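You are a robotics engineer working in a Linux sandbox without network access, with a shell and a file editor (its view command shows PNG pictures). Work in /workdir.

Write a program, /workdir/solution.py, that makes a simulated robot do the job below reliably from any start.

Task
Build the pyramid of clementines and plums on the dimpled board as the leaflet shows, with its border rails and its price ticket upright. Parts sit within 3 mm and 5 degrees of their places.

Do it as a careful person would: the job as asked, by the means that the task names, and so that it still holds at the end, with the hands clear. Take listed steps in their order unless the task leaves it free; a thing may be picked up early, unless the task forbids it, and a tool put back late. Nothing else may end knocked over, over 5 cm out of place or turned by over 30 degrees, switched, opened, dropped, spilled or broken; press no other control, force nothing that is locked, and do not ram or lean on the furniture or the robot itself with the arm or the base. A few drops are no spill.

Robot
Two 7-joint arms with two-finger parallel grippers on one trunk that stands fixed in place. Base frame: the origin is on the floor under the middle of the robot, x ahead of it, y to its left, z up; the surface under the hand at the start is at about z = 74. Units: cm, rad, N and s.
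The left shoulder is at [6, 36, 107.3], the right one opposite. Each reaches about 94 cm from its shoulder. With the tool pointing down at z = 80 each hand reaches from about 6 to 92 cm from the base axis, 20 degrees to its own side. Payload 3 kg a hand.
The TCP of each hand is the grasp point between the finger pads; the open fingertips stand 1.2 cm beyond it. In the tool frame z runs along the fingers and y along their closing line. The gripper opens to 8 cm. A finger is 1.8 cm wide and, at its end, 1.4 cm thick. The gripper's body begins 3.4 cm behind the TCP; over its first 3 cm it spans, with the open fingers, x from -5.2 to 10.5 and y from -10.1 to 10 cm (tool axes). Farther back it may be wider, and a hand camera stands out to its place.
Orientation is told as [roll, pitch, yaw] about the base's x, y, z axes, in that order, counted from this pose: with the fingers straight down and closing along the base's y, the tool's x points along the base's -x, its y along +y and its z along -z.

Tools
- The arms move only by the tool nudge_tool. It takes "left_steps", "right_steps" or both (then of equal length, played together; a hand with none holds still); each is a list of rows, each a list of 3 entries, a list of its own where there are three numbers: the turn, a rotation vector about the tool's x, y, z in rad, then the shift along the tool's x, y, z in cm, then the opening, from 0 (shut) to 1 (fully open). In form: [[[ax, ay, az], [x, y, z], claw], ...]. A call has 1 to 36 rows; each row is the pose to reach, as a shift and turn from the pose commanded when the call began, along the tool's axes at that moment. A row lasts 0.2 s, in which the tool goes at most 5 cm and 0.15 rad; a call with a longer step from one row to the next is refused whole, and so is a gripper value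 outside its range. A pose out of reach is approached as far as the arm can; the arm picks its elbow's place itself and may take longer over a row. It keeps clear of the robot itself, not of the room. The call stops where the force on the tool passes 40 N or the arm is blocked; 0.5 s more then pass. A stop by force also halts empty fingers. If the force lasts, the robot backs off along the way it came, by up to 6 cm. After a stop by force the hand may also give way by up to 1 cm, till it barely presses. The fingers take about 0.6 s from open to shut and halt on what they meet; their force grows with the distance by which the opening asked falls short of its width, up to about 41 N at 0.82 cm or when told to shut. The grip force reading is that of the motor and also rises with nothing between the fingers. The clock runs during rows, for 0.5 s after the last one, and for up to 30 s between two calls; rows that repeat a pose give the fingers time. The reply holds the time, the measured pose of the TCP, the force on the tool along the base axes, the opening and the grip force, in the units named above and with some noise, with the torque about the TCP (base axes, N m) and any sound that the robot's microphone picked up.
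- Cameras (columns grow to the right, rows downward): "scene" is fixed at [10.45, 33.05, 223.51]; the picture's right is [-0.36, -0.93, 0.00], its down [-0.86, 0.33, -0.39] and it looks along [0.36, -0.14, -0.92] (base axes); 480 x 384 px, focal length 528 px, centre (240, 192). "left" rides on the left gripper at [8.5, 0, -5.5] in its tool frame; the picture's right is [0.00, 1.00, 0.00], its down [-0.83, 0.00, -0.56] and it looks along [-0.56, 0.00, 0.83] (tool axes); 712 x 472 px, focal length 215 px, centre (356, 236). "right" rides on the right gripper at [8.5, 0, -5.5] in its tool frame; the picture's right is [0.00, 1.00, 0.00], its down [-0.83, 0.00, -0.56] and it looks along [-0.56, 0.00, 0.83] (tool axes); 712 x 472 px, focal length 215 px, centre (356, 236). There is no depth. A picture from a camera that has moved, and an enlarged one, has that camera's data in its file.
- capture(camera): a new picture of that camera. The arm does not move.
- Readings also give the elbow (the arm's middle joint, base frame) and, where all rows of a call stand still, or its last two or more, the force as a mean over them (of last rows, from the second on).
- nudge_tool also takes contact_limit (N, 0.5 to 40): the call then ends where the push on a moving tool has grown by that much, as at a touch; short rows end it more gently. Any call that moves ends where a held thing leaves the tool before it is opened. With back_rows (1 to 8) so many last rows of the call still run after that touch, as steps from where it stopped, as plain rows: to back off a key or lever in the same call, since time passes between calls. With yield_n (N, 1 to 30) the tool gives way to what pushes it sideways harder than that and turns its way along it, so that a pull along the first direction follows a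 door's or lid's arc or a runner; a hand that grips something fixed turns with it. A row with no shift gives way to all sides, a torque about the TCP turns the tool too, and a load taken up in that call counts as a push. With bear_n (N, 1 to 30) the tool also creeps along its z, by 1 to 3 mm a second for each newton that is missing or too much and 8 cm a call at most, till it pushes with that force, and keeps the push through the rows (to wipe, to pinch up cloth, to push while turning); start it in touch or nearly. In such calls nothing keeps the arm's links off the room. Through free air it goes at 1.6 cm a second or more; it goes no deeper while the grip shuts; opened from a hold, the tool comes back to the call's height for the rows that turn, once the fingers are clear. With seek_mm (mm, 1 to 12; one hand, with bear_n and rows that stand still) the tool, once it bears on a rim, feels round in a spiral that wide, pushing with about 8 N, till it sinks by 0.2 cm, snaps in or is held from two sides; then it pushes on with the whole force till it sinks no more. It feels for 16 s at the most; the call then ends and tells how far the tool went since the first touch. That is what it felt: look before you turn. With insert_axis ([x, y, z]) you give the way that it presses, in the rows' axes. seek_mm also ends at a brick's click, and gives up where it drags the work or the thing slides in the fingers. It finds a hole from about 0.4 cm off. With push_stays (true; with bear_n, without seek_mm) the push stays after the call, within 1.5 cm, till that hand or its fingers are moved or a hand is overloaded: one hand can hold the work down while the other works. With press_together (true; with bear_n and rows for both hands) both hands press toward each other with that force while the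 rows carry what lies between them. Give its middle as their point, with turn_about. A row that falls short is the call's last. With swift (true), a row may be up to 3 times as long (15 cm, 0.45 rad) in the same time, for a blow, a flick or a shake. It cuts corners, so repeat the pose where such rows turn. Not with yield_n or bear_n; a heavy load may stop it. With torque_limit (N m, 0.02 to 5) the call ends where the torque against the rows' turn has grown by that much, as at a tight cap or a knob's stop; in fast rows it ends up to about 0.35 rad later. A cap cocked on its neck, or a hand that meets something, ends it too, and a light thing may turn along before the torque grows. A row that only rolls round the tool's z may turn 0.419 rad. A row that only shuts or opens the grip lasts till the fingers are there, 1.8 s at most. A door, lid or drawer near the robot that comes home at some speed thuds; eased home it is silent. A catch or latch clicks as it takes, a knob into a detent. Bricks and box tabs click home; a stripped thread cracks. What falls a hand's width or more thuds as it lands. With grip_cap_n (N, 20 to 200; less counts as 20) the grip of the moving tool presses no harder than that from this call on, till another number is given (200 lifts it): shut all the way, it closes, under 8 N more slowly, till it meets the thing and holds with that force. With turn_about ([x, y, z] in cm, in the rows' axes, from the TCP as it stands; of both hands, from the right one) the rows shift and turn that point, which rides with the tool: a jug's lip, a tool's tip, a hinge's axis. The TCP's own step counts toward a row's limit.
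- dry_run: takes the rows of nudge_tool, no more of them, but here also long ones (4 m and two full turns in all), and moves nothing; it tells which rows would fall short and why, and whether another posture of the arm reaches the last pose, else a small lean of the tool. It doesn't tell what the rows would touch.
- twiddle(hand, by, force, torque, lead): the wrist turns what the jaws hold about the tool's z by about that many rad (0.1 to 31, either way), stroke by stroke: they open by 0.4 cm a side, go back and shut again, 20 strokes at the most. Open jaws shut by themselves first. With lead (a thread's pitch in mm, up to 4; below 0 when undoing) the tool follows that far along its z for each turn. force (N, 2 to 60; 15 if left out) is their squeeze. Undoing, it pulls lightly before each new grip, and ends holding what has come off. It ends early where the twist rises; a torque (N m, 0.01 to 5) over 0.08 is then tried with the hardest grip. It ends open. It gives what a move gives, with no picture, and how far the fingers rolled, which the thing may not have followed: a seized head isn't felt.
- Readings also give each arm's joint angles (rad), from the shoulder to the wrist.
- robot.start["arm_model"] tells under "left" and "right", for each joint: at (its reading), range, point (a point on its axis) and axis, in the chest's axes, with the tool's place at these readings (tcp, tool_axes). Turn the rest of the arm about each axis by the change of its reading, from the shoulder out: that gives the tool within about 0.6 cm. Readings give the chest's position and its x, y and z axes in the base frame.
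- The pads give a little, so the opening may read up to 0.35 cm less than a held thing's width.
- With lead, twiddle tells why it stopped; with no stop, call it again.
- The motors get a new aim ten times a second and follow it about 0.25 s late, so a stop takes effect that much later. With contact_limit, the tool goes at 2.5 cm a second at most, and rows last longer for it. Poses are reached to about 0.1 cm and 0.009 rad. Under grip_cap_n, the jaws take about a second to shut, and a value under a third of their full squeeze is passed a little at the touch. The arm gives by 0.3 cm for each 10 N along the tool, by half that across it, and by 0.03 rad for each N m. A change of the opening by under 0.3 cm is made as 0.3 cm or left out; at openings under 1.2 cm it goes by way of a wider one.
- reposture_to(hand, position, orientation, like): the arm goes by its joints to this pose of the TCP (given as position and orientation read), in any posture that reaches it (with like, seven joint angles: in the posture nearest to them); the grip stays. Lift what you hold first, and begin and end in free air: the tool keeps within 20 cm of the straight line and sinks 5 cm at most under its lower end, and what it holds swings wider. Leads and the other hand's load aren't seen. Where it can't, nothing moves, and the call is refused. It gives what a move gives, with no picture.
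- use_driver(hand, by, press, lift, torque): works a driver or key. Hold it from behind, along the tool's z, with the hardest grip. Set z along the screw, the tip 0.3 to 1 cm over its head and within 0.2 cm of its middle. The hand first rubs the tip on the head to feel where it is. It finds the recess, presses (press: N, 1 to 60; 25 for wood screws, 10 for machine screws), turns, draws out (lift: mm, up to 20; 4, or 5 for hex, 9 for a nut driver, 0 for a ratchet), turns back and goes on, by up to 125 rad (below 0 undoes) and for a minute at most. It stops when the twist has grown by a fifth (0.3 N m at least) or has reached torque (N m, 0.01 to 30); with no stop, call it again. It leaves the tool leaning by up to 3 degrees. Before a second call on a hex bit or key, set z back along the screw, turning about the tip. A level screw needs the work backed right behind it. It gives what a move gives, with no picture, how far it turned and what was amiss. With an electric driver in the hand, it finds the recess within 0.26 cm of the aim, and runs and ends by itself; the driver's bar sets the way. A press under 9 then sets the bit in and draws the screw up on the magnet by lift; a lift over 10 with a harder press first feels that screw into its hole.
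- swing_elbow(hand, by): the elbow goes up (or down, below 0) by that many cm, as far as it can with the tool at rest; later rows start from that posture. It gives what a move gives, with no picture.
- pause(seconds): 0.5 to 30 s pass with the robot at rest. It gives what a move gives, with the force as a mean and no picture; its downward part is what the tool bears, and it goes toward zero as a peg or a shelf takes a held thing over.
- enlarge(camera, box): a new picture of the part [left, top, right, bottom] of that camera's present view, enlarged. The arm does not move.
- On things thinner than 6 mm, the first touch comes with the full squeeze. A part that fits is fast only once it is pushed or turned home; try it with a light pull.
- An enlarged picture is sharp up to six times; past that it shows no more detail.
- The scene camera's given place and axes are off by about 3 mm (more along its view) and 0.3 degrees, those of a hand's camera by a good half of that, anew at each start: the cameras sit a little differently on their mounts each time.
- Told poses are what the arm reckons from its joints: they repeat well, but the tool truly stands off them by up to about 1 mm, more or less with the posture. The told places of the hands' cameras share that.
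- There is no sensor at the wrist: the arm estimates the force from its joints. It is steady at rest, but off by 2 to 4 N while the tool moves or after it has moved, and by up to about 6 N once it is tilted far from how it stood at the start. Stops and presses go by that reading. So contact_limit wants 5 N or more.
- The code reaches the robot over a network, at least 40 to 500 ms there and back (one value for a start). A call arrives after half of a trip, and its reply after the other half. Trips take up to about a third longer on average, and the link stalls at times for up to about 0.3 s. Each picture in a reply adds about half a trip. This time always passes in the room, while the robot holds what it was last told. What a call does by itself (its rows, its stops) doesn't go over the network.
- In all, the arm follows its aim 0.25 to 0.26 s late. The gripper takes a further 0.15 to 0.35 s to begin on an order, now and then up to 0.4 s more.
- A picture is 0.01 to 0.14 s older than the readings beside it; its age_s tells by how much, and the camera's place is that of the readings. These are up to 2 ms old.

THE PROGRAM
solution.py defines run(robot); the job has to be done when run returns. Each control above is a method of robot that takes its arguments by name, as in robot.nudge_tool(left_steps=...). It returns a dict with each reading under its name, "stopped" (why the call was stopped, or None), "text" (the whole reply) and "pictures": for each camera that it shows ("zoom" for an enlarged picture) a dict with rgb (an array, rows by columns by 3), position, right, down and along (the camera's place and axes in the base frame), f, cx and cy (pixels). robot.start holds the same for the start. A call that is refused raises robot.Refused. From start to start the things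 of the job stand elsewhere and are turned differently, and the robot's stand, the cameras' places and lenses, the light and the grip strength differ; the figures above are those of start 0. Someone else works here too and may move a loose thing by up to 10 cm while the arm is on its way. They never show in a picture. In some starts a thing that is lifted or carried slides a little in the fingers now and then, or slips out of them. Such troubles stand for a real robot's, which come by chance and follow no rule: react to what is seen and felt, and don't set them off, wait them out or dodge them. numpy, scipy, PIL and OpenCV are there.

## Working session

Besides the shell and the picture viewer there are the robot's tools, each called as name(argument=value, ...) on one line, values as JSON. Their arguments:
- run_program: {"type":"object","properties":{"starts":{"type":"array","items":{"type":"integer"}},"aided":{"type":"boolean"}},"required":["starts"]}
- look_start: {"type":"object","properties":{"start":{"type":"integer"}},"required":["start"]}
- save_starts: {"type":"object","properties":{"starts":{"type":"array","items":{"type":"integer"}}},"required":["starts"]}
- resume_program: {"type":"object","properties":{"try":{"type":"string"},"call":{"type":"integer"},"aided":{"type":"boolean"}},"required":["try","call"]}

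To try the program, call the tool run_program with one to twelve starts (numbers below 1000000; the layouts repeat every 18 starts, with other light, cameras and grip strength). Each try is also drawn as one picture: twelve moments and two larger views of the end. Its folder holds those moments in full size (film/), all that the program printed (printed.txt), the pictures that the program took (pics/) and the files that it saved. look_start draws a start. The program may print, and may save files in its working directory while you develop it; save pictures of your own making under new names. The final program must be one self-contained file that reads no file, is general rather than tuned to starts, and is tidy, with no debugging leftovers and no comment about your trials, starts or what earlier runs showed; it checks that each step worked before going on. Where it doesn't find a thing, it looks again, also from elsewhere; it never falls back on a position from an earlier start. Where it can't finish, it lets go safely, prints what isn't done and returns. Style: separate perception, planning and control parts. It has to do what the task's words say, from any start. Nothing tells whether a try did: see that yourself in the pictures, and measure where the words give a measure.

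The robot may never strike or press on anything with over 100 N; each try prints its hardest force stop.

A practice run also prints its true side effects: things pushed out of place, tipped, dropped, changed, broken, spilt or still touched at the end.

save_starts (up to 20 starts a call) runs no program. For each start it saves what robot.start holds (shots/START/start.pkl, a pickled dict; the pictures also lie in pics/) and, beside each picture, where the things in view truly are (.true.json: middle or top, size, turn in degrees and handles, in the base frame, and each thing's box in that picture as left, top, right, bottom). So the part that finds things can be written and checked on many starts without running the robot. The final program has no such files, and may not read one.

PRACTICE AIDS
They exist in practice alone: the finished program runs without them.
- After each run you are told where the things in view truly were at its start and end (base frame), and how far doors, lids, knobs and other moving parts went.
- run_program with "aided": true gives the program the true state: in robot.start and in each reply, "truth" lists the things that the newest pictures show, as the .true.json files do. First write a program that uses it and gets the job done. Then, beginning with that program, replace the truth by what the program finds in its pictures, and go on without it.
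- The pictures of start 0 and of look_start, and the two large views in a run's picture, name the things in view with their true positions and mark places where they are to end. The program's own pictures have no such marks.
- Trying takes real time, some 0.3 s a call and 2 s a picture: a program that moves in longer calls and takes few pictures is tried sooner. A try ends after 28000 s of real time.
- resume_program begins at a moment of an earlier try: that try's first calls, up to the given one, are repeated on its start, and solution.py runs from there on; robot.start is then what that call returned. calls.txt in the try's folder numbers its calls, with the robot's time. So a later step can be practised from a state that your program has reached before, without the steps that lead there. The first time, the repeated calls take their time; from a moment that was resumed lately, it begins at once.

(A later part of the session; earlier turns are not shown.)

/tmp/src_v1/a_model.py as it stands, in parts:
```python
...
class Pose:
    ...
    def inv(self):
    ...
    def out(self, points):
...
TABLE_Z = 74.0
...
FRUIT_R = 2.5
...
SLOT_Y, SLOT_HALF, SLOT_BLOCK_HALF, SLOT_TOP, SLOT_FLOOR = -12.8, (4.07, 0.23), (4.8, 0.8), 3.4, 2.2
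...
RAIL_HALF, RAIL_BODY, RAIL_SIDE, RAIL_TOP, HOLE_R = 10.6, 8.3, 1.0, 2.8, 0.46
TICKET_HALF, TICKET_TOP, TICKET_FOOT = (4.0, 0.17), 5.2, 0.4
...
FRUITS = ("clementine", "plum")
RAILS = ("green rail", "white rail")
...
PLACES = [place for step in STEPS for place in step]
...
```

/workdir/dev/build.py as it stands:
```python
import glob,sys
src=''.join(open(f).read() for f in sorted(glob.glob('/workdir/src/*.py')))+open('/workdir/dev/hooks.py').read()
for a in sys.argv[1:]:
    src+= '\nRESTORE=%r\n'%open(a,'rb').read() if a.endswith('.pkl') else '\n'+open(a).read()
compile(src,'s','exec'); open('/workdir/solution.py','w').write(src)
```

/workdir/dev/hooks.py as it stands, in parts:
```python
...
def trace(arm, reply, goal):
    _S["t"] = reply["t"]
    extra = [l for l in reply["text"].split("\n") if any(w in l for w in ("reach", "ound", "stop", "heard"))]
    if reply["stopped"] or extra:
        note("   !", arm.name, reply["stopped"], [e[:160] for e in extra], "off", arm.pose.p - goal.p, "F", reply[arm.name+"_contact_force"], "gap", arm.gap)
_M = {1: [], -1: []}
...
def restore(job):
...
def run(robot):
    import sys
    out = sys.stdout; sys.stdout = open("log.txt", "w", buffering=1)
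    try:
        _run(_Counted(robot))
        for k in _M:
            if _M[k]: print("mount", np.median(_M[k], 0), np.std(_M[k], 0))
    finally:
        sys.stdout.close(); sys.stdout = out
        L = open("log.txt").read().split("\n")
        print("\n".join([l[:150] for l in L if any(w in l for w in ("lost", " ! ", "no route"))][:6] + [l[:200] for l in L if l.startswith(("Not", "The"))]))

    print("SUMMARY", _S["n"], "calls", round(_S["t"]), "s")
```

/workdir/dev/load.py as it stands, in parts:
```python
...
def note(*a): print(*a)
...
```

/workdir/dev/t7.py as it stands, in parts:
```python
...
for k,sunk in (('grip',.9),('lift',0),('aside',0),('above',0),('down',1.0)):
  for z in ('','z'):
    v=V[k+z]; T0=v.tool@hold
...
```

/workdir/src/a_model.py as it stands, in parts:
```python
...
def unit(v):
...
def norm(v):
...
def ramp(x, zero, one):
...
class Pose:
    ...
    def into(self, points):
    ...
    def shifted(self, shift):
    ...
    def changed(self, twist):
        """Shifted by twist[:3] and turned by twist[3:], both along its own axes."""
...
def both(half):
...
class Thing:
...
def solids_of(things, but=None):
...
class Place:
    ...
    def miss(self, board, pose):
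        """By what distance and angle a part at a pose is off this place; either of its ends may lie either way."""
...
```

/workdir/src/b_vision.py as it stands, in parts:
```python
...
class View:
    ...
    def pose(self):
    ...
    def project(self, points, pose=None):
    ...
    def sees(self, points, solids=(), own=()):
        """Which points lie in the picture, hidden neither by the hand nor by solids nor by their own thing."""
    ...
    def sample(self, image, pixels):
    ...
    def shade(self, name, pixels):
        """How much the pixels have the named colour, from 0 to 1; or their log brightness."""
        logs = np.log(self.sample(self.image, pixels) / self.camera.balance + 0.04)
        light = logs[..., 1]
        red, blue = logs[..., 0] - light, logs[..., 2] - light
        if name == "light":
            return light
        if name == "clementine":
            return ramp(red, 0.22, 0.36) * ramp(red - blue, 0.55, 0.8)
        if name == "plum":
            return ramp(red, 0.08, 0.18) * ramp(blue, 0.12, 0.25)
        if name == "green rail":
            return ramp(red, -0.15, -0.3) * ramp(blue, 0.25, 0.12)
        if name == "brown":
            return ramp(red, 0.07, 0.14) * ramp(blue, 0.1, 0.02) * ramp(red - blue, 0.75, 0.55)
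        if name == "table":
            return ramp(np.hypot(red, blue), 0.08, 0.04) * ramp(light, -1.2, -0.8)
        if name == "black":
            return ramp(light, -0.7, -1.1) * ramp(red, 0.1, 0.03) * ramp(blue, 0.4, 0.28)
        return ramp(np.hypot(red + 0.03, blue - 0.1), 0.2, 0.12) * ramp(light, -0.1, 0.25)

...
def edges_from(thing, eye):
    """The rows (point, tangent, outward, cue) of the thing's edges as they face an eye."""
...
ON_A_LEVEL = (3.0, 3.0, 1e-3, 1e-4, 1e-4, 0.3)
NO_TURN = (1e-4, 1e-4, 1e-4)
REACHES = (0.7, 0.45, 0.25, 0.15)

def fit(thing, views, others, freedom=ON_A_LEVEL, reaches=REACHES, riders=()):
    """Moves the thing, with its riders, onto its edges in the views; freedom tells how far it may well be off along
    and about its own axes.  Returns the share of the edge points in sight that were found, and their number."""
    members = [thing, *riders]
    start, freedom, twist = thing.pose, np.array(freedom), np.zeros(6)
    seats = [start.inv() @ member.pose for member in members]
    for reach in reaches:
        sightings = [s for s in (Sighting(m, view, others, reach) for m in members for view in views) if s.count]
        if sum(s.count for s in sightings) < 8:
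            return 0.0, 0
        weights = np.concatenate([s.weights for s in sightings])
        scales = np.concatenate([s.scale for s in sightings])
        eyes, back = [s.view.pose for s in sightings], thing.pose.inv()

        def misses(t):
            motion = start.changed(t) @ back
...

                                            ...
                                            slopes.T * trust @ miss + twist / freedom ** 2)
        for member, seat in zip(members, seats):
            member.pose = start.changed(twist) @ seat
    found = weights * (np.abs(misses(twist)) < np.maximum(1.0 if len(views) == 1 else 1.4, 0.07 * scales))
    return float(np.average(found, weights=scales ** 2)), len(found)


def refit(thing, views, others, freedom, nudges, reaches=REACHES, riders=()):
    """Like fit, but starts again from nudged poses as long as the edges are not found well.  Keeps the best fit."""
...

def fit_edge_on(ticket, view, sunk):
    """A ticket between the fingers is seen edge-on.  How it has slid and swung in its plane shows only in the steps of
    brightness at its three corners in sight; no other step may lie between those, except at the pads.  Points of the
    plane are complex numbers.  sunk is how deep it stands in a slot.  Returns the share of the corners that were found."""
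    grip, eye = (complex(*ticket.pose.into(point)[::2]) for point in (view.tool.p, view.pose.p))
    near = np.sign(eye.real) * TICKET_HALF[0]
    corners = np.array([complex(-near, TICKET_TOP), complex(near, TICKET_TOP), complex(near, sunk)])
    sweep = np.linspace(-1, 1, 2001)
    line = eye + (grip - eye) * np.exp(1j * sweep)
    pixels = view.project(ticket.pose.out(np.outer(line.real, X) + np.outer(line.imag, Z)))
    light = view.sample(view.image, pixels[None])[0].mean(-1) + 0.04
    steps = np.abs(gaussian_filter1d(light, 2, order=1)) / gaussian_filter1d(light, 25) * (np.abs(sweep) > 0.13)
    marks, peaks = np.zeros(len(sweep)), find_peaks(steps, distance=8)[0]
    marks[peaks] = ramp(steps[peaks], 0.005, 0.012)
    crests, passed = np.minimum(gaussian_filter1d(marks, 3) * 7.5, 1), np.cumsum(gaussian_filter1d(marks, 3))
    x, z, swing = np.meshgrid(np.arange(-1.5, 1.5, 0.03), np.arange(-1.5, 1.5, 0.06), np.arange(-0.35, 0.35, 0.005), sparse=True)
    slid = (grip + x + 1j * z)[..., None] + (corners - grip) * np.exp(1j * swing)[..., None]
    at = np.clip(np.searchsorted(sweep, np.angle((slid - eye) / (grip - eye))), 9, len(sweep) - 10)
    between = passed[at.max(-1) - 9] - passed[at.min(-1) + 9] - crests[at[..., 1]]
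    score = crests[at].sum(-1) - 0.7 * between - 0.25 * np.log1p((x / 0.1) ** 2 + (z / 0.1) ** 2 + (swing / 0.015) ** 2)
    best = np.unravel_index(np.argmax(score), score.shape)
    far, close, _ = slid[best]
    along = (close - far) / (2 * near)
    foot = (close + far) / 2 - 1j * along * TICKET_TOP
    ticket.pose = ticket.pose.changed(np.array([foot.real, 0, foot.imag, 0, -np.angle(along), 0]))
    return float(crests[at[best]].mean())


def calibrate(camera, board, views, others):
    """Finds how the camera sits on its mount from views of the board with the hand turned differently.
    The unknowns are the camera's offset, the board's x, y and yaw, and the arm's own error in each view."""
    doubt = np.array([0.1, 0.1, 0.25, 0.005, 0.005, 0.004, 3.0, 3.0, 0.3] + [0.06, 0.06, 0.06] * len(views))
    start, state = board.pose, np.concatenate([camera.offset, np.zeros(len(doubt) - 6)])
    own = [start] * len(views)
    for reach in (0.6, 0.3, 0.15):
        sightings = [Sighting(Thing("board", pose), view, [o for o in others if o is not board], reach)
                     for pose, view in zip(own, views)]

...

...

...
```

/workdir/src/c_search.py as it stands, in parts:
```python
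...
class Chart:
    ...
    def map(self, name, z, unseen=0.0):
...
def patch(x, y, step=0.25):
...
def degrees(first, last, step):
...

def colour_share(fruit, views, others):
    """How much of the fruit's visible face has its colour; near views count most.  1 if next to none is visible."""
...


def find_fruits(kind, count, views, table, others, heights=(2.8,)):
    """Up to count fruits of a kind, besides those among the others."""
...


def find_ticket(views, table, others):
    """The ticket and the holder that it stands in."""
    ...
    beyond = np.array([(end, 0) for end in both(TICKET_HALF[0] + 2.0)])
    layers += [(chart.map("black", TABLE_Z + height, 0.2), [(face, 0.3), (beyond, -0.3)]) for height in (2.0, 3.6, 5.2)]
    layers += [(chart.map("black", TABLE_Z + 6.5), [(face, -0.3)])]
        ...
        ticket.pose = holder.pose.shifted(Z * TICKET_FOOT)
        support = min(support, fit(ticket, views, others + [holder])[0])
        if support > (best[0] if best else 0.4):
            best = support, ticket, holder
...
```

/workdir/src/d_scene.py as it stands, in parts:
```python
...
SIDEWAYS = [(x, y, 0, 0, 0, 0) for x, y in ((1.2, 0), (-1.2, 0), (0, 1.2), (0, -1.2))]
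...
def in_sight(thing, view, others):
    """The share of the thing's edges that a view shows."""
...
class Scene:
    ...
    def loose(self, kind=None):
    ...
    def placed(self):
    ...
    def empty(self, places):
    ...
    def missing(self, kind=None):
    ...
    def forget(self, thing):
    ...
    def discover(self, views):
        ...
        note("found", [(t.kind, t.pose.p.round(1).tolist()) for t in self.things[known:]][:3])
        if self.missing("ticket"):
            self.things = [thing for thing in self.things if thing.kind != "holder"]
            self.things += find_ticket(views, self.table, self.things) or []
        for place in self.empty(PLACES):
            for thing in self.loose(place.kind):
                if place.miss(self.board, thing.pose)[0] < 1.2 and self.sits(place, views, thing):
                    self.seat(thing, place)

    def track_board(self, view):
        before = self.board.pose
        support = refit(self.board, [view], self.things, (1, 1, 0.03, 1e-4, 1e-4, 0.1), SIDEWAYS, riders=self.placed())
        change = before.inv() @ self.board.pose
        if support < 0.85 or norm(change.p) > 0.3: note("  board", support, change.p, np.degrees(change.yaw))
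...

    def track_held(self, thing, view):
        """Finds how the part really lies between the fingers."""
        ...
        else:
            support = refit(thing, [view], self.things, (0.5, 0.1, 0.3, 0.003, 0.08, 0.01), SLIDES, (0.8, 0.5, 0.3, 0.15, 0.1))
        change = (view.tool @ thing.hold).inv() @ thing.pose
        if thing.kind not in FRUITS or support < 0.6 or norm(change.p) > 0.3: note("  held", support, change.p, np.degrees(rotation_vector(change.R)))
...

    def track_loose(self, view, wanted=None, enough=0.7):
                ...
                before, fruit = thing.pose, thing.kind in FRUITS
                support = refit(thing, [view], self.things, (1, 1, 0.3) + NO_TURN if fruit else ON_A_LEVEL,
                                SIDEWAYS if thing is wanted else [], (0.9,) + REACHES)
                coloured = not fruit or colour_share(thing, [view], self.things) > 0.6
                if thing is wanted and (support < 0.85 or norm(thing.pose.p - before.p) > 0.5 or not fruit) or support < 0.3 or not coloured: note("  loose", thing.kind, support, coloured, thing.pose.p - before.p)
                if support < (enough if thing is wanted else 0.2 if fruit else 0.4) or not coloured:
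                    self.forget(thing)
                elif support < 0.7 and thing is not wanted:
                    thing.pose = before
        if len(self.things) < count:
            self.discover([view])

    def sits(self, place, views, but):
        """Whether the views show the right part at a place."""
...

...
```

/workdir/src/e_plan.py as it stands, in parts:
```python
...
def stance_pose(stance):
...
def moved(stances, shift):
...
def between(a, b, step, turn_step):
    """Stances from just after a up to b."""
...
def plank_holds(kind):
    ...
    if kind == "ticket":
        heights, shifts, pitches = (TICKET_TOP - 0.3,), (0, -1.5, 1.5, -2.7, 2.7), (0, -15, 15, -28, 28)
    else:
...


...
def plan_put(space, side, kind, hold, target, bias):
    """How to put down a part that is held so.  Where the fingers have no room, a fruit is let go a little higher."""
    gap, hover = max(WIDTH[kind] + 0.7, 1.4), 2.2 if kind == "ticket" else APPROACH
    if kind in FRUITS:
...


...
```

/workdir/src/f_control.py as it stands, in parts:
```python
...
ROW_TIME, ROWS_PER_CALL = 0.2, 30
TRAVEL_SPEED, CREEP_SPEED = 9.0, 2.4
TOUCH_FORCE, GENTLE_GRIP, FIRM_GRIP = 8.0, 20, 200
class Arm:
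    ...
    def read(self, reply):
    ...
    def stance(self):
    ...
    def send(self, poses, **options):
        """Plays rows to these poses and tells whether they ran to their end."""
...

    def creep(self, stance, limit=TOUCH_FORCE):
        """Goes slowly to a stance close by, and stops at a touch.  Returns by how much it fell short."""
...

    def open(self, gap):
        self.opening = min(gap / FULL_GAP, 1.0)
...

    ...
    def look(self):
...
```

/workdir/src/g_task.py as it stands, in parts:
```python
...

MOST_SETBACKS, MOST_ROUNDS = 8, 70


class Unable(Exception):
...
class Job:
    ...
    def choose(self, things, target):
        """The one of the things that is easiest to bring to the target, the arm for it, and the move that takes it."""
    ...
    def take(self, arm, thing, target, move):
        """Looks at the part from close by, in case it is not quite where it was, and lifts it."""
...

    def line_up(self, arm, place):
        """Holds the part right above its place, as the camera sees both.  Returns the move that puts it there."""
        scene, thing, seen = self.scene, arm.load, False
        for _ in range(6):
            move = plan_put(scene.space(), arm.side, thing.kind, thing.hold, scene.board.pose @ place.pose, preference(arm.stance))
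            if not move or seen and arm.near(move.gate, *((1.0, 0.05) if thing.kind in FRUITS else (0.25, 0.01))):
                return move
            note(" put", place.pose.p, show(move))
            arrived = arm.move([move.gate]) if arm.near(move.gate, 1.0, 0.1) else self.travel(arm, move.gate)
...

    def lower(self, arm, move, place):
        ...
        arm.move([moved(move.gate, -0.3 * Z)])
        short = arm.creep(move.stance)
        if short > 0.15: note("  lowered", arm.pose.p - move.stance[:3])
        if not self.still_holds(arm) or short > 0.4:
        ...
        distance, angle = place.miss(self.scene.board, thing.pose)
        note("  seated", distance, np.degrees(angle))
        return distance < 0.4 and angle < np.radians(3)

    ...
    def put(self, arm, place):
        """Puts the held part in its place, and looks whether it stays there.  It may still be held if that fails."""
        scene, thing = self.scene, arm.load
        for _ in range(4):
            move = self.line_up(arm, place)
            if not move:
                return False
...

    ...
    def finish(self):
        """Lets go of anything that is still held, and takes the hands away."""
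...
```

```bash
cd /workdir && python3 - <<'EOF'
s=open('src/b_vision.py').read()
a=s.index('def fit_edge_on'); b=s.index('def calibrate(camera')
s=s[:a]+'''def fit_edge_on(ticket, view, sunk):
    """A ticket between the fingers is seen edge-on.  How it has slid and swung in its plane shows only in the steps of
    brightness at its three corners in sight; no other step may lie between those, except at the pads.  Points of the
    plane are complex numbers.  sunk is how deep it stands in a slot.  Returns the share of the corners that were found."""
    grip, eye = (complex(*ticket.pose.into(point)[::2]) for point in (view.tool.p, view.pose.p))
    near = np.sign(eye.real) * TICKET_HALF[0]
    corners = np.array([complex(-near, TICKET_TOP), complex(near, TICKET_TOP), complex(near, sunk)])

    def slid(points, slip):
        return grip + complex(*slip[:2]) + (points - grip) * np.exp(1j * slip[2])

    def bearings(slip):
        return np.angle((slid(corners, slip) - eye) / (grip - eye))

    sweep = np.linspace(-0.9, 0.9, 901)
    line = eye + (grip - eye) * np.exp(1j * sweep)
    points = np.outer(line.real, X) + np.outer(line.imag, Z) + np.outer((-0.06, 0, 0.06), Y)[:, None]
    light = view.sample(view.image, view.project(ticket.pose.out(points))).mean((0, 2)) + 0.04
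    steps = np.abs(gaussian_filter1d(light, 2, order=1)) / gaussian_filter1d(light, 15)
    grain = np.median(steps[(sweep > bearings(np.zeros(3)).min()) & (sweep < bearings(np.zeros(3)).max())])
    peaks = [peak for peak in find_peaks(steps, 4 * grain)[0] if abs(sweep[peak]) > 0.13]
    angles, marks = np.append(sweep[peaks], 0), np.append(ramp(steps[peaks], 3 * grain, 8 * grain), 0)
    options = []
    for choice in itertools.product(*([-1, *np.flatnonzero(np.abs(angles[:-1] - at) < 0.2)] for at in bearings(np.zeros(3)))):
        seen, weights = angles[list(choice)], marks[list(choice)]
        result = least_squares(lambda s: np.append((bearings(s) - seen) * weights / 0.003, s / (0.2, 0.3, 0.06)), np.zeros(3))
        at = bearings(result.x)
        strays = marks @ ((angles > at.min()) & (angles < at.max()) & (np.abs(angles - at[:, None]).min(0) > 0.012))
        options.append((weights.sum() - 0.7 * strays - 0.4 * np.log1p(3 * result.cost) - result.cost / 40, weights.mean(), result.x))
    _, support, slip = max(options, key=lambda option: option[0])
    foot = slid(0, slip)
    ticket.pose = ticket.pose.changed(np.array([foot.real, 0, foot.imag, 0, -slip[2], 0]))
    return float(support)


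'''+s[b:]
open('src/b_vision.py','w').write(s)
EOF
sed -i "s/for z in ('','z'):/for z in ('',):/" dev/t7.py; python3 dev/t7.py
```

```text
grip 0.65 [-0.108  0.     0.037] 0.53 | lat [ 0.62 70.  ] -0.057 [0.015 0.199] [0.63 0.7  0.02 1.35 0.85 0.68 0.65 0.68 0.16 0.47 1.05 0.94] 0.07
lift 1.0 [0.013 0.    0.053] -0.25 | lat [ 0.87 80.  ] -0.011 [0.022 0.154] [0.04 0.02 0.02 0.06 0.07 0.03 0.   0.04 0.01 0.02 0.46 0.06] 0.09
aside 1.0 [ 0.065  0.    -0.018] -0.33 | lat [ 0.65 80.  ] -0.019 [0.068 0.16 ] [0.03 0.03 0.05 0.01 0.03 0.07 0.04 0.95 0.08 0.04 0.02 0.01] 0.04
above 1.0 [-0.029  0.     0.011] 0.01 | lat [ 0.87 80.  ] -0.005 [-0.047  0.078] [0.06 0.05 0.02 0.05 0.02 0.02 0.05 0.03 0.03 0.03 0.06 0.01] 0.07
down 1.0 [-0.112  0.     0.075] 0.57 | lat [ 0.62 72.  ] -0.058 [-0.001  0.096] [0.02 0.04 0.04 0.03 0.07 0.04 0.04 0.01 0.05 1.22 0.02 0.02] 0.05
```

```bash
cd /workdir && cat > dev/sub.py <<'EOF'
def sub(f,a,b,n=1):
    f='/workdir/src/'+f
    s=open(f).read(); assert s.count(a)>=1,(f,a); assert n==0 or s.count(a)==n,(f,a,s.count(a)); open(f,'w').write(s.replace(a,b))
def cut(f,a,b,new):
    f='/workdir/src/'+f
    s=open(f).read(); i=s.index(a); j=len(s) if b is None else s.index(b,i); open(f,'w').write(s[:i]+new+s[j:])
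EOF
python3 - <<'EOF'
exec(open('dev/sub.py').read())
sub('b_vision.py','''def fit(thing, views''','''def carry(thing, riders, pose):
    motion = pose @ thing.pose.inv()
    for member in (thing, *riders):
        member.pose = motion @ member.pose


def fit(thing, views''')
sub('b_vision.py','''    members = [thing, *riders]
    start, freedom, twist = thing.pose, np.array(freedom), np.zeros(6)
    seats = [start.inv() @ member.pose for member in members]
''','''    start, freedom, twist = thing.pose, np.array(freedom), np.zeros(6)
''')
sub('b_vision.py','for m in members for view in views','for m in (thing, *riders) for view in views')
sub('b_vision.py','''        for member, seat in zip(members, seats):
            member.pose = start.changed(twist) @ seat
''','''        carry(thing, riders, start.changed(twist))
''')
sub('b_vision.py','''    members = [thing, *riders]
    start, seats = thing.pose, [thing.pose.inv() @ member.pose for member in members]
    best, pose = 0.0, start
    for nudge in [np.zeros(6), *nudges]:
        for member, seat in zip(members, seats):
            member.pose = start.changed(np.array(nudge, float)) @ seat
''','''    best, start, pose = 0.0, thing.pose, thing.pose
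    for nudge in [np.zeros(6), *nudges]:
        carry(thing, riders, start.changed(np.array(nudge, float)))
''')
sub('b_vision.py','''    for member, seat in zip(members, seats):
        member.pose = pose @ seat
''','''    carry(thing, riders, pose)
''')
sub('b_vision.py','if name == "black":','if name == "ticket":')
sub('c_search.py','chart.map("black"','chart.map("ticket"',2)
cut('c_search.py','def colour_share','def find_fruits','''def face_of(part, eye):
    """Points that show a part's colour to an eye."""
    if part.kind in RAILS:
        return part.pose.out(np.insert(patch(both(RAIL_BODY - 0.5), both(0.5), 0.5), 2, RAIL_TOP, axis=1))
    if part.kind == "ticket":
        return part.pose.out(np.insert(patch(both(TICKET_HALF[0] - 0.5), (2.0, TICKET_TOP - 0.4), 0.4), 1, 0, axis=1))
    rim, to_eye = edges_from(part, eye)[::3, 0], unit(eye - part.pose.p)
    return part.pose.p + FRUIT_R * np.concatenate([unit(rim * share + to_eye * (1 - share) * 2) for share in (0.3, 0.5, 0.7)])


def colour_share(part, views, others):
    """How much of the part's visible face has its colour; near views count most.  1 if next to none is visible."""
    total = weight = 1e-12
    for view in views:
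        face, nearness = face_of(part, view.pose.p), norm(view.pose.p - part.pose.p) ** -4
        face = face[view.sees(face, solids_of(others, part))]
        if len(face) > 5:
            total += view.shade(part.kind, view.project(face)[None]).sum() * nearness
            weight += len(face) * nearness
    return total / weight


''')
sub('c_search.py','''        support = min(support, fit(ticket, views, others + [holder])[0])
''','''        support = min(support, fit(ticket, views, others + [holder], IN_A_SLOT)[0])
        ticket.pose = holder.pose.shifted(Z * TICKET_FOOT)
''')
sub('b_vision.py','NO_TURN = (','IN_A_SLOT = (0.03, 0.1, 0.03, 0.05, 0.003, 0.01)\nNO_TURN = (')
cut('d_scene.py','        for place in self.empty(PLACES):\n            for thing in self.loose','    def track_board','''        for place in self.empty(PLACES):
            for thing in self.loose(place.kind):
                if place.miss(self.board, thing.pose)[0] < 1.2 and self.sits(place, views, thing):
                    self.seat(thing, place)
            if place.kind not in FRUITS and self.missing(place.kind) and self.empty([place]) and self.sits(place, views):
                self.things.append(Thing(place.kind, self.board.pose))
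                self.seat(self.things[-1], place)

''')
sub('d_scene.py','''        if self.missing("ticket"):
            self.things = [thing for thing in self.things if thing.kind != "holder"]
            self.things += find_ticket(views, self.table, self.things) or []
''','''        if self.missing("ticket"):
            others = [thing for thing in self.things if thing.kind != "holder"]
            found = find_ticket(views, self.table, others)
            self.things = others + list(found) if found else self.things
''')
sub('d_scene.py','''        else:
            support = refit(thing, [view], self.things, (0.5, 0.1''','''        elif thing.kind == "ticket":
            support = fit_edge_on(thing, view, max(TABLE_Z + SLOT_TOP - thing.pose.p[2], 0))
            fit(thing, [view], self.things, (1e-3, 0.1, 1e-3, 0.005, 1e-4, 0.005), (0.2, 0.12, 0.08))
        else:
            support = refit(thing, [view], self.things, (0.5, 0.1''')
sub('d_scene.py','''                support = refit(thing, [view], self.things, (1, 1, 0.3) + NO_TURN if fruit else ON_A_LEVEL,
                                SIDEWAYS if thing is wanted else [], (0.9,) + REACHES)
''','''                riders = [holder for holder in self.things if (thing.kind, holder.kind) == ("ticket", "holder")]
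                support = refit(thing, [view], self.things, (1, 1, 0.3) + NO_TURN if fruit else ON_A_LEVEL,
                                SIDEWAYS if thing is wanted else [], (0.9,) + REACHES, riders)
''')
sub('d_scene.py','''                if support < (enough if thing is wanted else 0.2 if fruit else 0.4) or not coloured:
                    self.forget(thing)
                elif support < 0.7 and thing is not wanted:
                    thing.pose = before
''','''                if support < (enough if thing is wanted else 0.2 if fruit else 0.4) - 0.2 * len(riders) or not coloured:
                    self.forget(thing)
                elif support < 0.7 and thing is not wanted:
                    carry(thing, riders, before)
''')
cut('d_scene.py','    def sits(',None,'''    def evidence(self, place, views, but):
        """How well the views show the edges, and the colour, of the right part at a place."""
        thing = Thing(place.kind, self.board.pose @ place.pose)
        others = [other for other in self.things if other is not but]
        freedom = (0.5, 0.5, 0.3) + NO_TURN if place.kind in FRUITS else (0.3, 0.3, 0.3, 0.01, 0.03, 0.03)
        support = fit(thing, views, others, IN_A_SLOT if place.kind == "ticket" else freedom)[0]
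        distance, angle = place.miss(self.board, thing.pose)
        share = colour_share(thing, views, others)
        if place.kind not in FRUITS or support < 0.6 or share < 0.7 or distance > 0.25: note("  sits", place.kind, support, share, distance, np.degrees(angle))
        return support * (distance < 0.6 and angle < np.radians(5)), share

    def sits(self, place, views, but=None):
        edges, colour = self.evidence(place, views, but)
        return edges > 0.5 if place.kind in RAILS else edges > 0.3 and colour > 0.55

    def inspect(self, views):
        """Forgets the placed parts whose places lie open to a view and do not show them."""
        for thing in self.placed():
            clear = [view for view in views if in_sight(thing, view, self.things) > 0.6]
            if clear and sum(self.evidence(thing.place, clear, thing)) < 0.8:
                self.forget(thing)
''')
sub('e_plan.py','(0, -1.5, 1.5, -2.7, 2.7), (0, -15, 15, -28, 28)','(0, -1.2, 1.2), (0, -10, 10, -20, 20)')
sub('e_plan.py','2.2 if kind == "ticket"','2.8 if kind == "ticket"')
EOF
cat > dev/x2.py <<'EOF'
def _run(robot):
    job = Job(robot); restore(job); sc = job.scene
    T = sc.loose("ticket")[0]; H = [t for t in sc.things if t.kind == "holder"][0]; T.pose = H.pose.shifted(Z * TICKET_FOOT)
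    place = PLACES[-1]; target = sc.board.pose @ place.pose
    thing, arm, move = job.choose([T], target)
    print("take", job.take(arm, thing, target, move))
    for dx, dy in ((0, 0), (0, .07), (0, -.07), (0, .14), (0, -.14), (.12, 0), (-.12, 0), (.25, 0), (-.25, .2), (.3, -.3)):
        move = job.line_up(arm, place)
        d = sc.board.pose.R @ (dx, dy, 0)
        arm.move([moved(move.gate, d - 0.3 * Z)])
        short = arm.creep(moved(move.stance, d))
        note("OFFSET", dx, dy, "short", short, (arm.pose.p - move.stance[:3]) @ sc.board.pose.R)
        if short > 0.4:
            r = robot.nudge_tool(**{arm.name + "_steps": [[[0, 0, 0], [0, 0, 0], 0.0]] * 5}, bear_n=8, seek_mm=5)
            arm.read(r)
            note("SEEK", r["stopped"], [l[:300] for l in r["text"].split("\n") if not l.startswith(("left_", "right_", "chest", "t:"))], r["t"], (arm.pose.p - move.stance[:3]) @ sc.board.pose.R)
        v = arm.look(); sc.track_held(thing, v); b = sc.board.pose; sc.track_board(v)
        note("seated", place.miss(sc.board, thing.pose), "board", (b.inv() @ sc.board.pose).p)
        arm.move([moved(arm.stance, Z * (move.gate[2] - arm.pose.p[2]))])
    print(job.put(arm, place))
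    job.inspect(); print(len(sc.placed()))
    job.finish()
EOF
python3 dev/build.py runs/012_start2/state_328.pkl dev/x2.py
```

```text
(no output)
```

resume_program(try="012_start2", call=328)

```text
start 2: the program ran to its end; ended at 894 s after 113 calls; force stops 1, the hardest at 40 N; side effects: none; picture: runs/014_start2/film.png
truly, at the start (base frame, cm): dimpled display board middle [53.3, 8.1, 76.7], turned -92.0 degrees; green border rail middle [38.8, -16.0, 75.4], turned -89.0 degrees; green border rail middle [47.6, -37.1, 75.4], turned -172.0 degrees; white border rail middle [43.1, -15.7, 75.4], turned -94.0 degrees; white border rail middle [50.7, -22.0, 75.4], turned -97.0 degrees; clementine middle [39.5, 53.1, 76.4], turned 146.0 degrees; clementine middle [79.4, 48.2, 76.4], turned 79.0 degrees; clementine middle [48.9, 36.4, 77.1], turned 96.0 degrees; clementine middle [40.0, 28.2, 76.4], turned -37.0 degrees; clementine middle [55.3, 50.1, 77.1], turned -69.0 degrees; clementine middle [55.8, 64.3, 76.4], turned 164.0 degrees; clementine middle [55.5, 36.5, 77.1], turned 58.0 degrees; clementine middle [55.7, 29.7, 77.1], turned -73.0 degrees; clementine middle [74.1, 60.8, 76.4], turned -90.0 degrees; clementine middle [62.2, 43.5, 77.1], turned -89.0 degrees; plum middle [65.3, -9.8, 77.1], turned 145.0 degrees
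truly, at the end (base frame, cm): dimpled display board middle [48.7, 7.2, 76.7], turned -95.0 degrees; green border rail middle [59.3, 6.3, 77.6], turned -95.0 degrees; green border rail middle [40.7, 7.9, 77.6], turned -95.0 degrees; white border rail middle [49.2, -2.2, 77.6], turned 175.0 degrees; white border rail middle [50.9, 16.4, 77.6], turned 175.0 degrees; clementine middle [50.0, 7.1, 78.3], turned 142.0 degrees; clementine middle [49.9, 7.2, 84.2], turned 73.0 degrees; clementine middle [50.5, 12.8, 78.3], turned 61.0 degrees; clementine middle [44.4, 7.7, 78.3], turned -42.0 degrees; clementine middle [44.9, 13.3, 78.3], turned -74.0 degrees; clementine middle [56.1, 12.2, 78.3], turned 143.0 degrees; clementine middle [55.6, 6.6, 78.3], turned 114.0 degrees; clementine middle [49.5, 1.5, 78.3], turned -107.0 degrees; clementine middle [55.1, 1.0, 78.3], turned -93.0 degrees; clementine middle [44.0, 2.0, 78.3], turned -122.0 degrees; plum middle [47.0, 4.6, 81.3], turned 136.0 degrees
[347 702]    ! left stopped in row 5 (left hand): the force on the tool changed by as much as was asked; the commanded pose now lies on the row's line
[357 730]    ! left stopped in row 6 (left hand): the force on the tool changed by as much as was asked; the commanded pose now lies on the row's line
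[364 738]    ! left stopped in row 5 (left hand): the force on the tool changed by as much as was asked; the commanded pose now lies on the row's line
[374 763]    ! left stopped in row 6 (left hand): the force on the tool changed by as much as was asked; the commanded pose now lies on the row's line
[383 774]    ! left stopped in row 5 (left hand): the force on the tool changed by as much as was asked; the commanded pose now lies on the row's line
[393 803]    ! left stopped in row 6 (left hand): the force on the tool changed by as much as was asked; the commanded pose now lies on the row's line
SUMMARY 441 calls 894 s
```

```bash
cd /workdir; grep -v " put \| board 0\| ! " runs/014_start2/log.txt | cut -c1-420; grep " ! " runs/014_start2/log.txt | sed 's/stopped in.*off/off/' | cut -c1-150
```

```text
[328 0]  take ticket [70.9  44.17 79.3 ] yaw -85 lean [-0.  0.] gap 2.3 hold [0.  0.  4.7] cost 1.34
[333 678]   loose ticket 0.92 True [-0.17  0.    0.  ]
[335 683]   gripped 0.34 [ 0.05  0.01 -0.02]
take True
[339 693]   held 1.0 [-0.02 -0.02  0.04] [-0.13 -0.35 -0.  ]
[341 696] OFFSET 0 0 short 0.07 [-0.05  0.04  0.03]
[342 696]   held 1.0 [-0.08  0.01  0.06] [-0.04  0.29  0.01]
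[342 696] seated (np.float64(0.1700449754054287), 0.007220839402675416) board [-0.02  0.    0.01]
[345 699]   held 1.0 [ 0.06  0.   -0.03] [-0.06 -0.28 -0.05]
[348 702] OFFSET 0 0.07 short 1.28 [-0.06  0.07  1.28]
[349 702] SEEK None ["left joints allow a turn about the tool's z of: [3.491, -3.84]", 'the left tool went since the first touch: [-0.6, 0.25, -0.09]'] 721.8 [-0.26 -0.57 -0.02]
[350 702]   held 1.0 [-0.1  -0.03  0.12] [0.14 0.43 0.01]
[350 702] seated (np.float64(0.2293845619177428), 0.00943853347623834) board [-0.02 -0.47  0.01]
[353 724]   held 1.0 [ 0.09  0.01 -0.03] [ 0.11 -0.7  -0.06]
[355 726]   held 1.0 [-0.01  0.05  0.01] [ 0.07  0.06 -0.1 ]
[358 730] OFFSET 0 -0.07 short 0.12 [-0.06 -0.04  0.09]
[359 730]   held 1.0 [-0.03 -0.05 -0.01] [-0.01  0.31  0.27]
[359 730] seated (np.float64(0.12277490008298175), 0.005813336648577249) board [-0.06 -0.02  0.04]
[362 734]   held 1.0 [ 0.05  0.02 -0.03] [-0.02 -0.18  0.14]
[365 738] OFFSET 0 0.14 short 1.22 [0.07 0.19 1.22]
[366 738] SEEK stopped in row 5 (left hand): it sank and bears again, or is held from two sides; the commanded pose is now the measured one ["left joints allow a turn about the tool's z of: [3.491, -3.84]", 'the left tool went since the first touch: [-0.41, 0.34, -0.84]', 'stopped in row 5 (left hand): it sank and bears again, or is held from two sides; the commanded pose is now the measured one'] 754.0 [-0.23 -0.21 
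[367 738]   held 1.0 [ 0.59 -0.01 -0.09] [-0.   -5.69 -0.02]
[367 738] seated (np.float64(0.36209864824571825), 0.10685873093590484) board [ 0.25 -0.22 -0.01]
[370 757]   held 1.0 [-0.18  0.01  0.13] [-0.07  0.62 -0.15]
[372 758]   held 1.0 [ 0.01 -0.01 -0.01] [-0.09  0.08 -0.07]
[375 763] OFFSET 0 -0.14 short 0.12 [ 0.   -0.12  0.12]
[376 763]   held 1.0 [-0.19 -0.06  0.12] [0.08 0.81 0.02]
[376 763] seated (np.float64(0.3353038096516338), 0.01704186081281805) board [-0.03  0.02  0.  ]
[379 768]   held 1.0 [ 0.18  0.07 -0.12] [ 0.14 -0.75 -0.19]
[381 770]   held 1.0 [ 0.02 -0.02  0.01] [-0.01 -0.06 -0.06]
[384 774] OFFSET 0.12 0 short 1.23 [ 0.15 -0.01  1.23]
[385 774] SEEK None ["left joints allow a turn about the tool's z of: [3.491, -2.793]", 'the left tool went since the first touch: [-0.22, -0.56, -0.01]'] 793.9 [ 0.69 -0.18  0.12]
[386 774]   held 0.86 [ 0.25 -0.06 -0.13] [-0.05 -0.72  0.12]
[386 774] seated (np.float64(0.4450090336899848), 0.023405774969742266) board [ 0.8  -0.04  0.07]
[389 797]   held 1.0 [-0.33  0.02  0.1 ] [-0.07  1.6   0.09]
[391 799]   held 1.0 [-0.05  0.04  0.12] [ 0.05  0.2  -0.01]
[394 803] OFFSET -0.12 0 short 0.21 [-0.05 -0.02  0.19]
[395 803]   held 1.0 [-0.08  0.02  0.02] [0.01 0.53 0.03]
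[395 803] seated (np.float64(0.24706275654367088), 0.010596073473844492) board [0.01 0.02 0.03]
[398 809]   held 1.0 [ 0.11 -0.   -0.1 ] [-0.15 -0.65  0.05]
[400 811]   held 1.0 [ 0.05 -0.02 -0.01] [-0.05 -0.17 -0.06]
[403 815] OFFSET 0.25 0 short 1.28 [ 0.26 -0.01  1.28]
[404 815] SEEK stopped in row 5 (left hand): it sank and bears again, or is held from two sides; the commanded pose is now the measured one ["left joints allow a turn about the tool's z of: [3.491, -3.665]", 'the left tool went since the first touch: [-0.13, 0.25, -1.16]', 'stopped in row 5 (left hand): it sank and bears again, or is held from two sides; the commanded pose is now the measured one'] 822.4 [ 0.05 -0.14
[405 815]   held 1.0 [-0.28  0.01  0.22] [-0.06  0.99  0.2 ]
[405 815] seated (np.float64(0.3857128468887571), 0.025919894092385078) board [-0.04  0.04  0.04]
[408 826]   held 1.0 [ 0.26  0.03 -0.16] [ 0.08 -1.24 -0.16]
[410 828]   held 0.84 [-0.05 -0.03  0.04] [-0.03  0.48 -0.02]
[413 832] OFFSET -0.25 0.2 short 1.39 [-0.26  0.18  1.39]
[414 832] SEEK stopped in row 5 (left hand): it sank and bears again, or is held from two sides; the commanded pose is now the measured one ["left joints allow a turn about the tool's z of: [3.491, -3.665]", 'the left tool went since the first touch: [-0.3, -0.05, -1.2]', 'stopped in row 5 (left hand): it sank and bears again, or is held from two sides; the commanded pose is now the measured one'] 839.0 [-0.17 -0.08 
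[415 832]   held 1.0 [ 0.03 -0.01 -0.05] [ 0.06  0.04 -0.15]
[415 832] seated (np.float64(0.14949142206158267), 0.013257254900122145) board [-0.03 -0.01  0.02]
[418 842]   held 1.0 [ 0.02  0.01 -0.02] [-0.02  0.14 -0.03]
[421 846] OFFSET 0.3 -0.3 short 1.32 [ 0.34 -0.22  1.32]
[422 846] SEEK stopped in row 5 (left hand): it sank and bears again, or is held from two sides; the commanded pose is now the measured one ["left joints allow a turn about the tool's z of: [3.491, -3.665]", 'the left tool went since the first touch: [0.14, 0.44, -1.2]', 'stopped in row 5 (left hand): it sank and bears again, or is held from two sides; the commanded pose is now the measured one'] 854.2 [-0.08 -0.12  
[423 846]   held 1.0 [-0.1  -0.02  0.06] [0.02 0.51 0.02]
[423 846] seated (np.float64(0.2324807225688025), 0.006674536990654012) board [-0.01 -0.02  0.03]
[426 858]   held 0.67 [-0.01 -0.01 -0.04] [-0.03 -0.03  0.04]
[429 862]   lowered [-0.03  0.07  0.14]
[430 862]   held 1.0 [-0.1   0.02  0.12] [ 0.03  0.56 -0.04]
[430 862]   seated 0.31 0.73
[433 868]   sits ticket 0.88 0.75 0.06 0.98
True
[438 884]   sits clementine 1.0 0.86 0.3 0.0
[438 884]   sits clementine 0.96 0.93 0.25 0.0
[438 884]   sits white rail 0.96 0.98 0.29 0.53
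[438 884]   sits ticket 0.38 0.87 0.06 0.63
19
[347 702]    ! left off [0.09 0.01 1.28] F [-1.1, 1.0, 1.8] gap 0.34
[357 730]    ! left off [0.03 0.05 0.09] F [-1.9, 0.2, 1.4] gap 0.34
[364 738]    ! left off [ 0.05 -0.09  1.22] F [-1.2, -0.8, 4.1] gap 0.34
[374 763]    ! left off [ 0.02 -0.06  0.09] F [-0.9, 0.9, 1.4] gap 0.34
[383 774]    ! left off [0.03 0.01 1.23] F [-1.3, -0.9, -0.4] gap 0.34
[393 803]    ! left off [-0.02 -0.08  0.19] F [-2.0, 0.2, 2.1] gap 0.34
[402 815]    ! left off [-0.02 -0.02  1.28] F [-2.0, -0.4, 2.1] gap 0.34
[412 832]    ! left off [-0.03 -0.01  1.38] F [0.0, -0.9, 1.3] gap 0.34
[420 846]    ! left off [ 0.06 -0.04  1.32] F [-0.3, 0.1, 1.9] gap 0.34
[428 862]    ! left off [-0.02  0.07  0.14] F [-2.3, -0.7, 0.6] gap 0.34
[431 866]    ! left None ['stops so far: 1, the hardest at 40 N'] off [0. 0. 0.] F [-1.7, -0.9, -0.1] gap 1.44
[432 868]    ! left None ['stops so far: 1, the hardest at 40 N'] off [ 0.01  0.03 -0.01] F [-1.0, 0.5, -0.9] gap 1.44
[434 874]    ! left None ['stops so far: 1, the hardest at 40 N'] off [-0.05 -0.06  0.03] F [-1.0, -1.1, -0.6] gap 1.44
[436 878]    ! left None ['stops so far: 1, the hardest at 40 N'] off [-0.04  0.    0.  ] F [-1.5, -1.3, -0.3] gap 1.44
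[437 884]    ! right None ['stops so far: 1, the hardest at 40 N'] off [-0.07 -0.04 -0.02] F [-1.0, 0.9, 1.1] gap 5.66
[439 887]    ! left None ['stops so far: 1, the hardest at 40 N'] off [ 0.01 -0.02 -0.01] F [-1.4, 0.5, -0.5] gap 8.02
[440 893]    ! right None ['stops so far: 1, the hardest at 40 N'] off [-0.03  0.07  0.01] F [-0.5, 0.0, 1.4] gap 5.66
[441 894]    ! right None ['stops so far: 1, the hardest at 40 N'] off [ 0.   -0.01  0.01] F [-0.4, 0.1, 1.4] gap 7.98
```

```bash
cd /workdir && grep -n "stops so far" runs/014_start2/log.txt | cut -c1-520 | head -3; sed -n '425,433p' runs/014_start2/calls.txt | cut -c1-200
```

```text
109:[428 862]    ! left stopped in row 6 (left hand): the force on the tool passed its limit at 40 N (the readings are from after the stop); the commanded pose is now the measured one ['stops so far: 1, the hardest at 40 N', 'stopped in row 6 (left hand): the force on the tool passed its limit at 40 N (the readings are from after the stop); the commanded pose is now the measured one'] off [-0.02  0.07  0.14] F [-2.3, -0.7, 0.6] gap 0.34
114:[431 866]    ! left None ['stops so far: 1, the hardest at 40 N'] off [0. 0. 0.] F [-1.7, -0.9, -0.1] gap 1.44
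115:[432 868]    ! left None ['stops so far: 1, the hardest at 40 N'] off [ 0.01  0.03 -0.01] F [-1.0, 0.5, -0.9] gap 1.44
425 857.6 s nudge_tool
426 857.7 s capture
427 859.8 s nudge_tool
428 861.8 s nudge_tool
429 863.9 s pause
430 864.0 s capture
431 866.2 s nudge_tool
432 867.6 s nudge_tool
433 867.8 s capture
```

```bash
cd /workdir && python3 - <<'EOF'
exec(open('dev/sub.py').read())
cut('f_control.py','    def creep','    def open','''    def creep(self, stance, limit=TOUCH_FORCE, speed=CREEP_SPEED):
        """Goes to a stance close by, ever more slowly, and stops at a touch.  Returns by how much it fell short."""
        here = self.stance
        count = len(between(here, stance, speed * ROW_TIME / 1.5, 0.025))
        rows = here + np.outer(np.sin(np.arange(1, count + 1) / count * np.pi / 2), stance - here)
        for part in np.array_split(rows, -(-count // ROWS_PER_CALL)):
            if not self.send([stance_pose(row) for row in part], contact_limit=limit):
                break
        return norm(self.pose.p - stance[:3])

''')
sub('g_task.py','''    def line_up(self, arm, place):
        """Holds the part right above its place, as the camera sees both.  Returns the move that puts it there."""''','''    def line_up(self, arm, goal):
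        """Holds the part right above a pose on the board, as the camera sees both.  Returns the move that puts it there."""''')
sub('g_task.py','thing.hold, scene.board.pose @ place.pose, preference','thing.hold, scene.board.pose @ goal, preference')
sub('g_task.py','note(" put", place.pose.p','note(" put", goal.p')
sub('g_task.py','''        short = arm.creep(move.stance)
''','''        short = arm.creep(move.stance, speed=CREEP_SPEED / (1 if thing.kind in FRUITS else 2))
''')
sub('g_task.py','''        note("  seated", distance, np.degrees(angle))
        return distance < 0.4 and''','''        note("  seated", ((self.scene.board.pose @ place.pose).inv() @ thing.pose).p, np.degrees(angle))
        return distance < 0.6 and''')
sub('g_task.py','''        for _ in range(4):
            move = self.line_up(arm, place)
''','''        for aside in AIMS[:2] if thing.kind in FRUITS else AIMS:
            move = self.line_up(arm, place.pose @ Pose((*aside, 0)))
''')
sub('g_task.py','MOST_SETBACKS, MOST_ROUNDS = 8, 70\n','''MOST_SETBACKS, MOST_ROUNDS = 8, 70
AIMS = [(0, 0), (0, -0.08), (0, 0.08), (0.12, 0), (-0.12, 0), (0.1, -0.15), (-0.1, 0.15), (-0.1, -0.15), (0.1, 0.15)]
''')
s=open('dev/hooks.py').read()
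s=s.replace('''if any(w in l for w in ("reach", "ound", "stop", "heard"))]''','''if any(w in l for w in ("reach", "ound", "heard"))]''')
s=s.replace('''note("   !", arm.name, reply["stopped"], ''','''note("   !", arm.name, (reply["stopped"] or "").replace("the force on the tool ", "").split("hand): ")[-1][:60], ''')
s=s.replace('''print("\\n".join([l[:150] for l in L if any(w in l for w in ("lost", " ! ", "no route"))][:6] + [l[:200] for l in L if l.startswith(("Not", "The"))]))''','''print("\\n".join([l[:90] for l in L if any(w in l for w in ("lost", "no route"))][:3] + [l[:100] for l in L if l.startswith(("Not", "The"))]))''')
open('dev/hooks.py','w').write(s)
EOF
python3 dev/build.py
```

```text
(no output)
```

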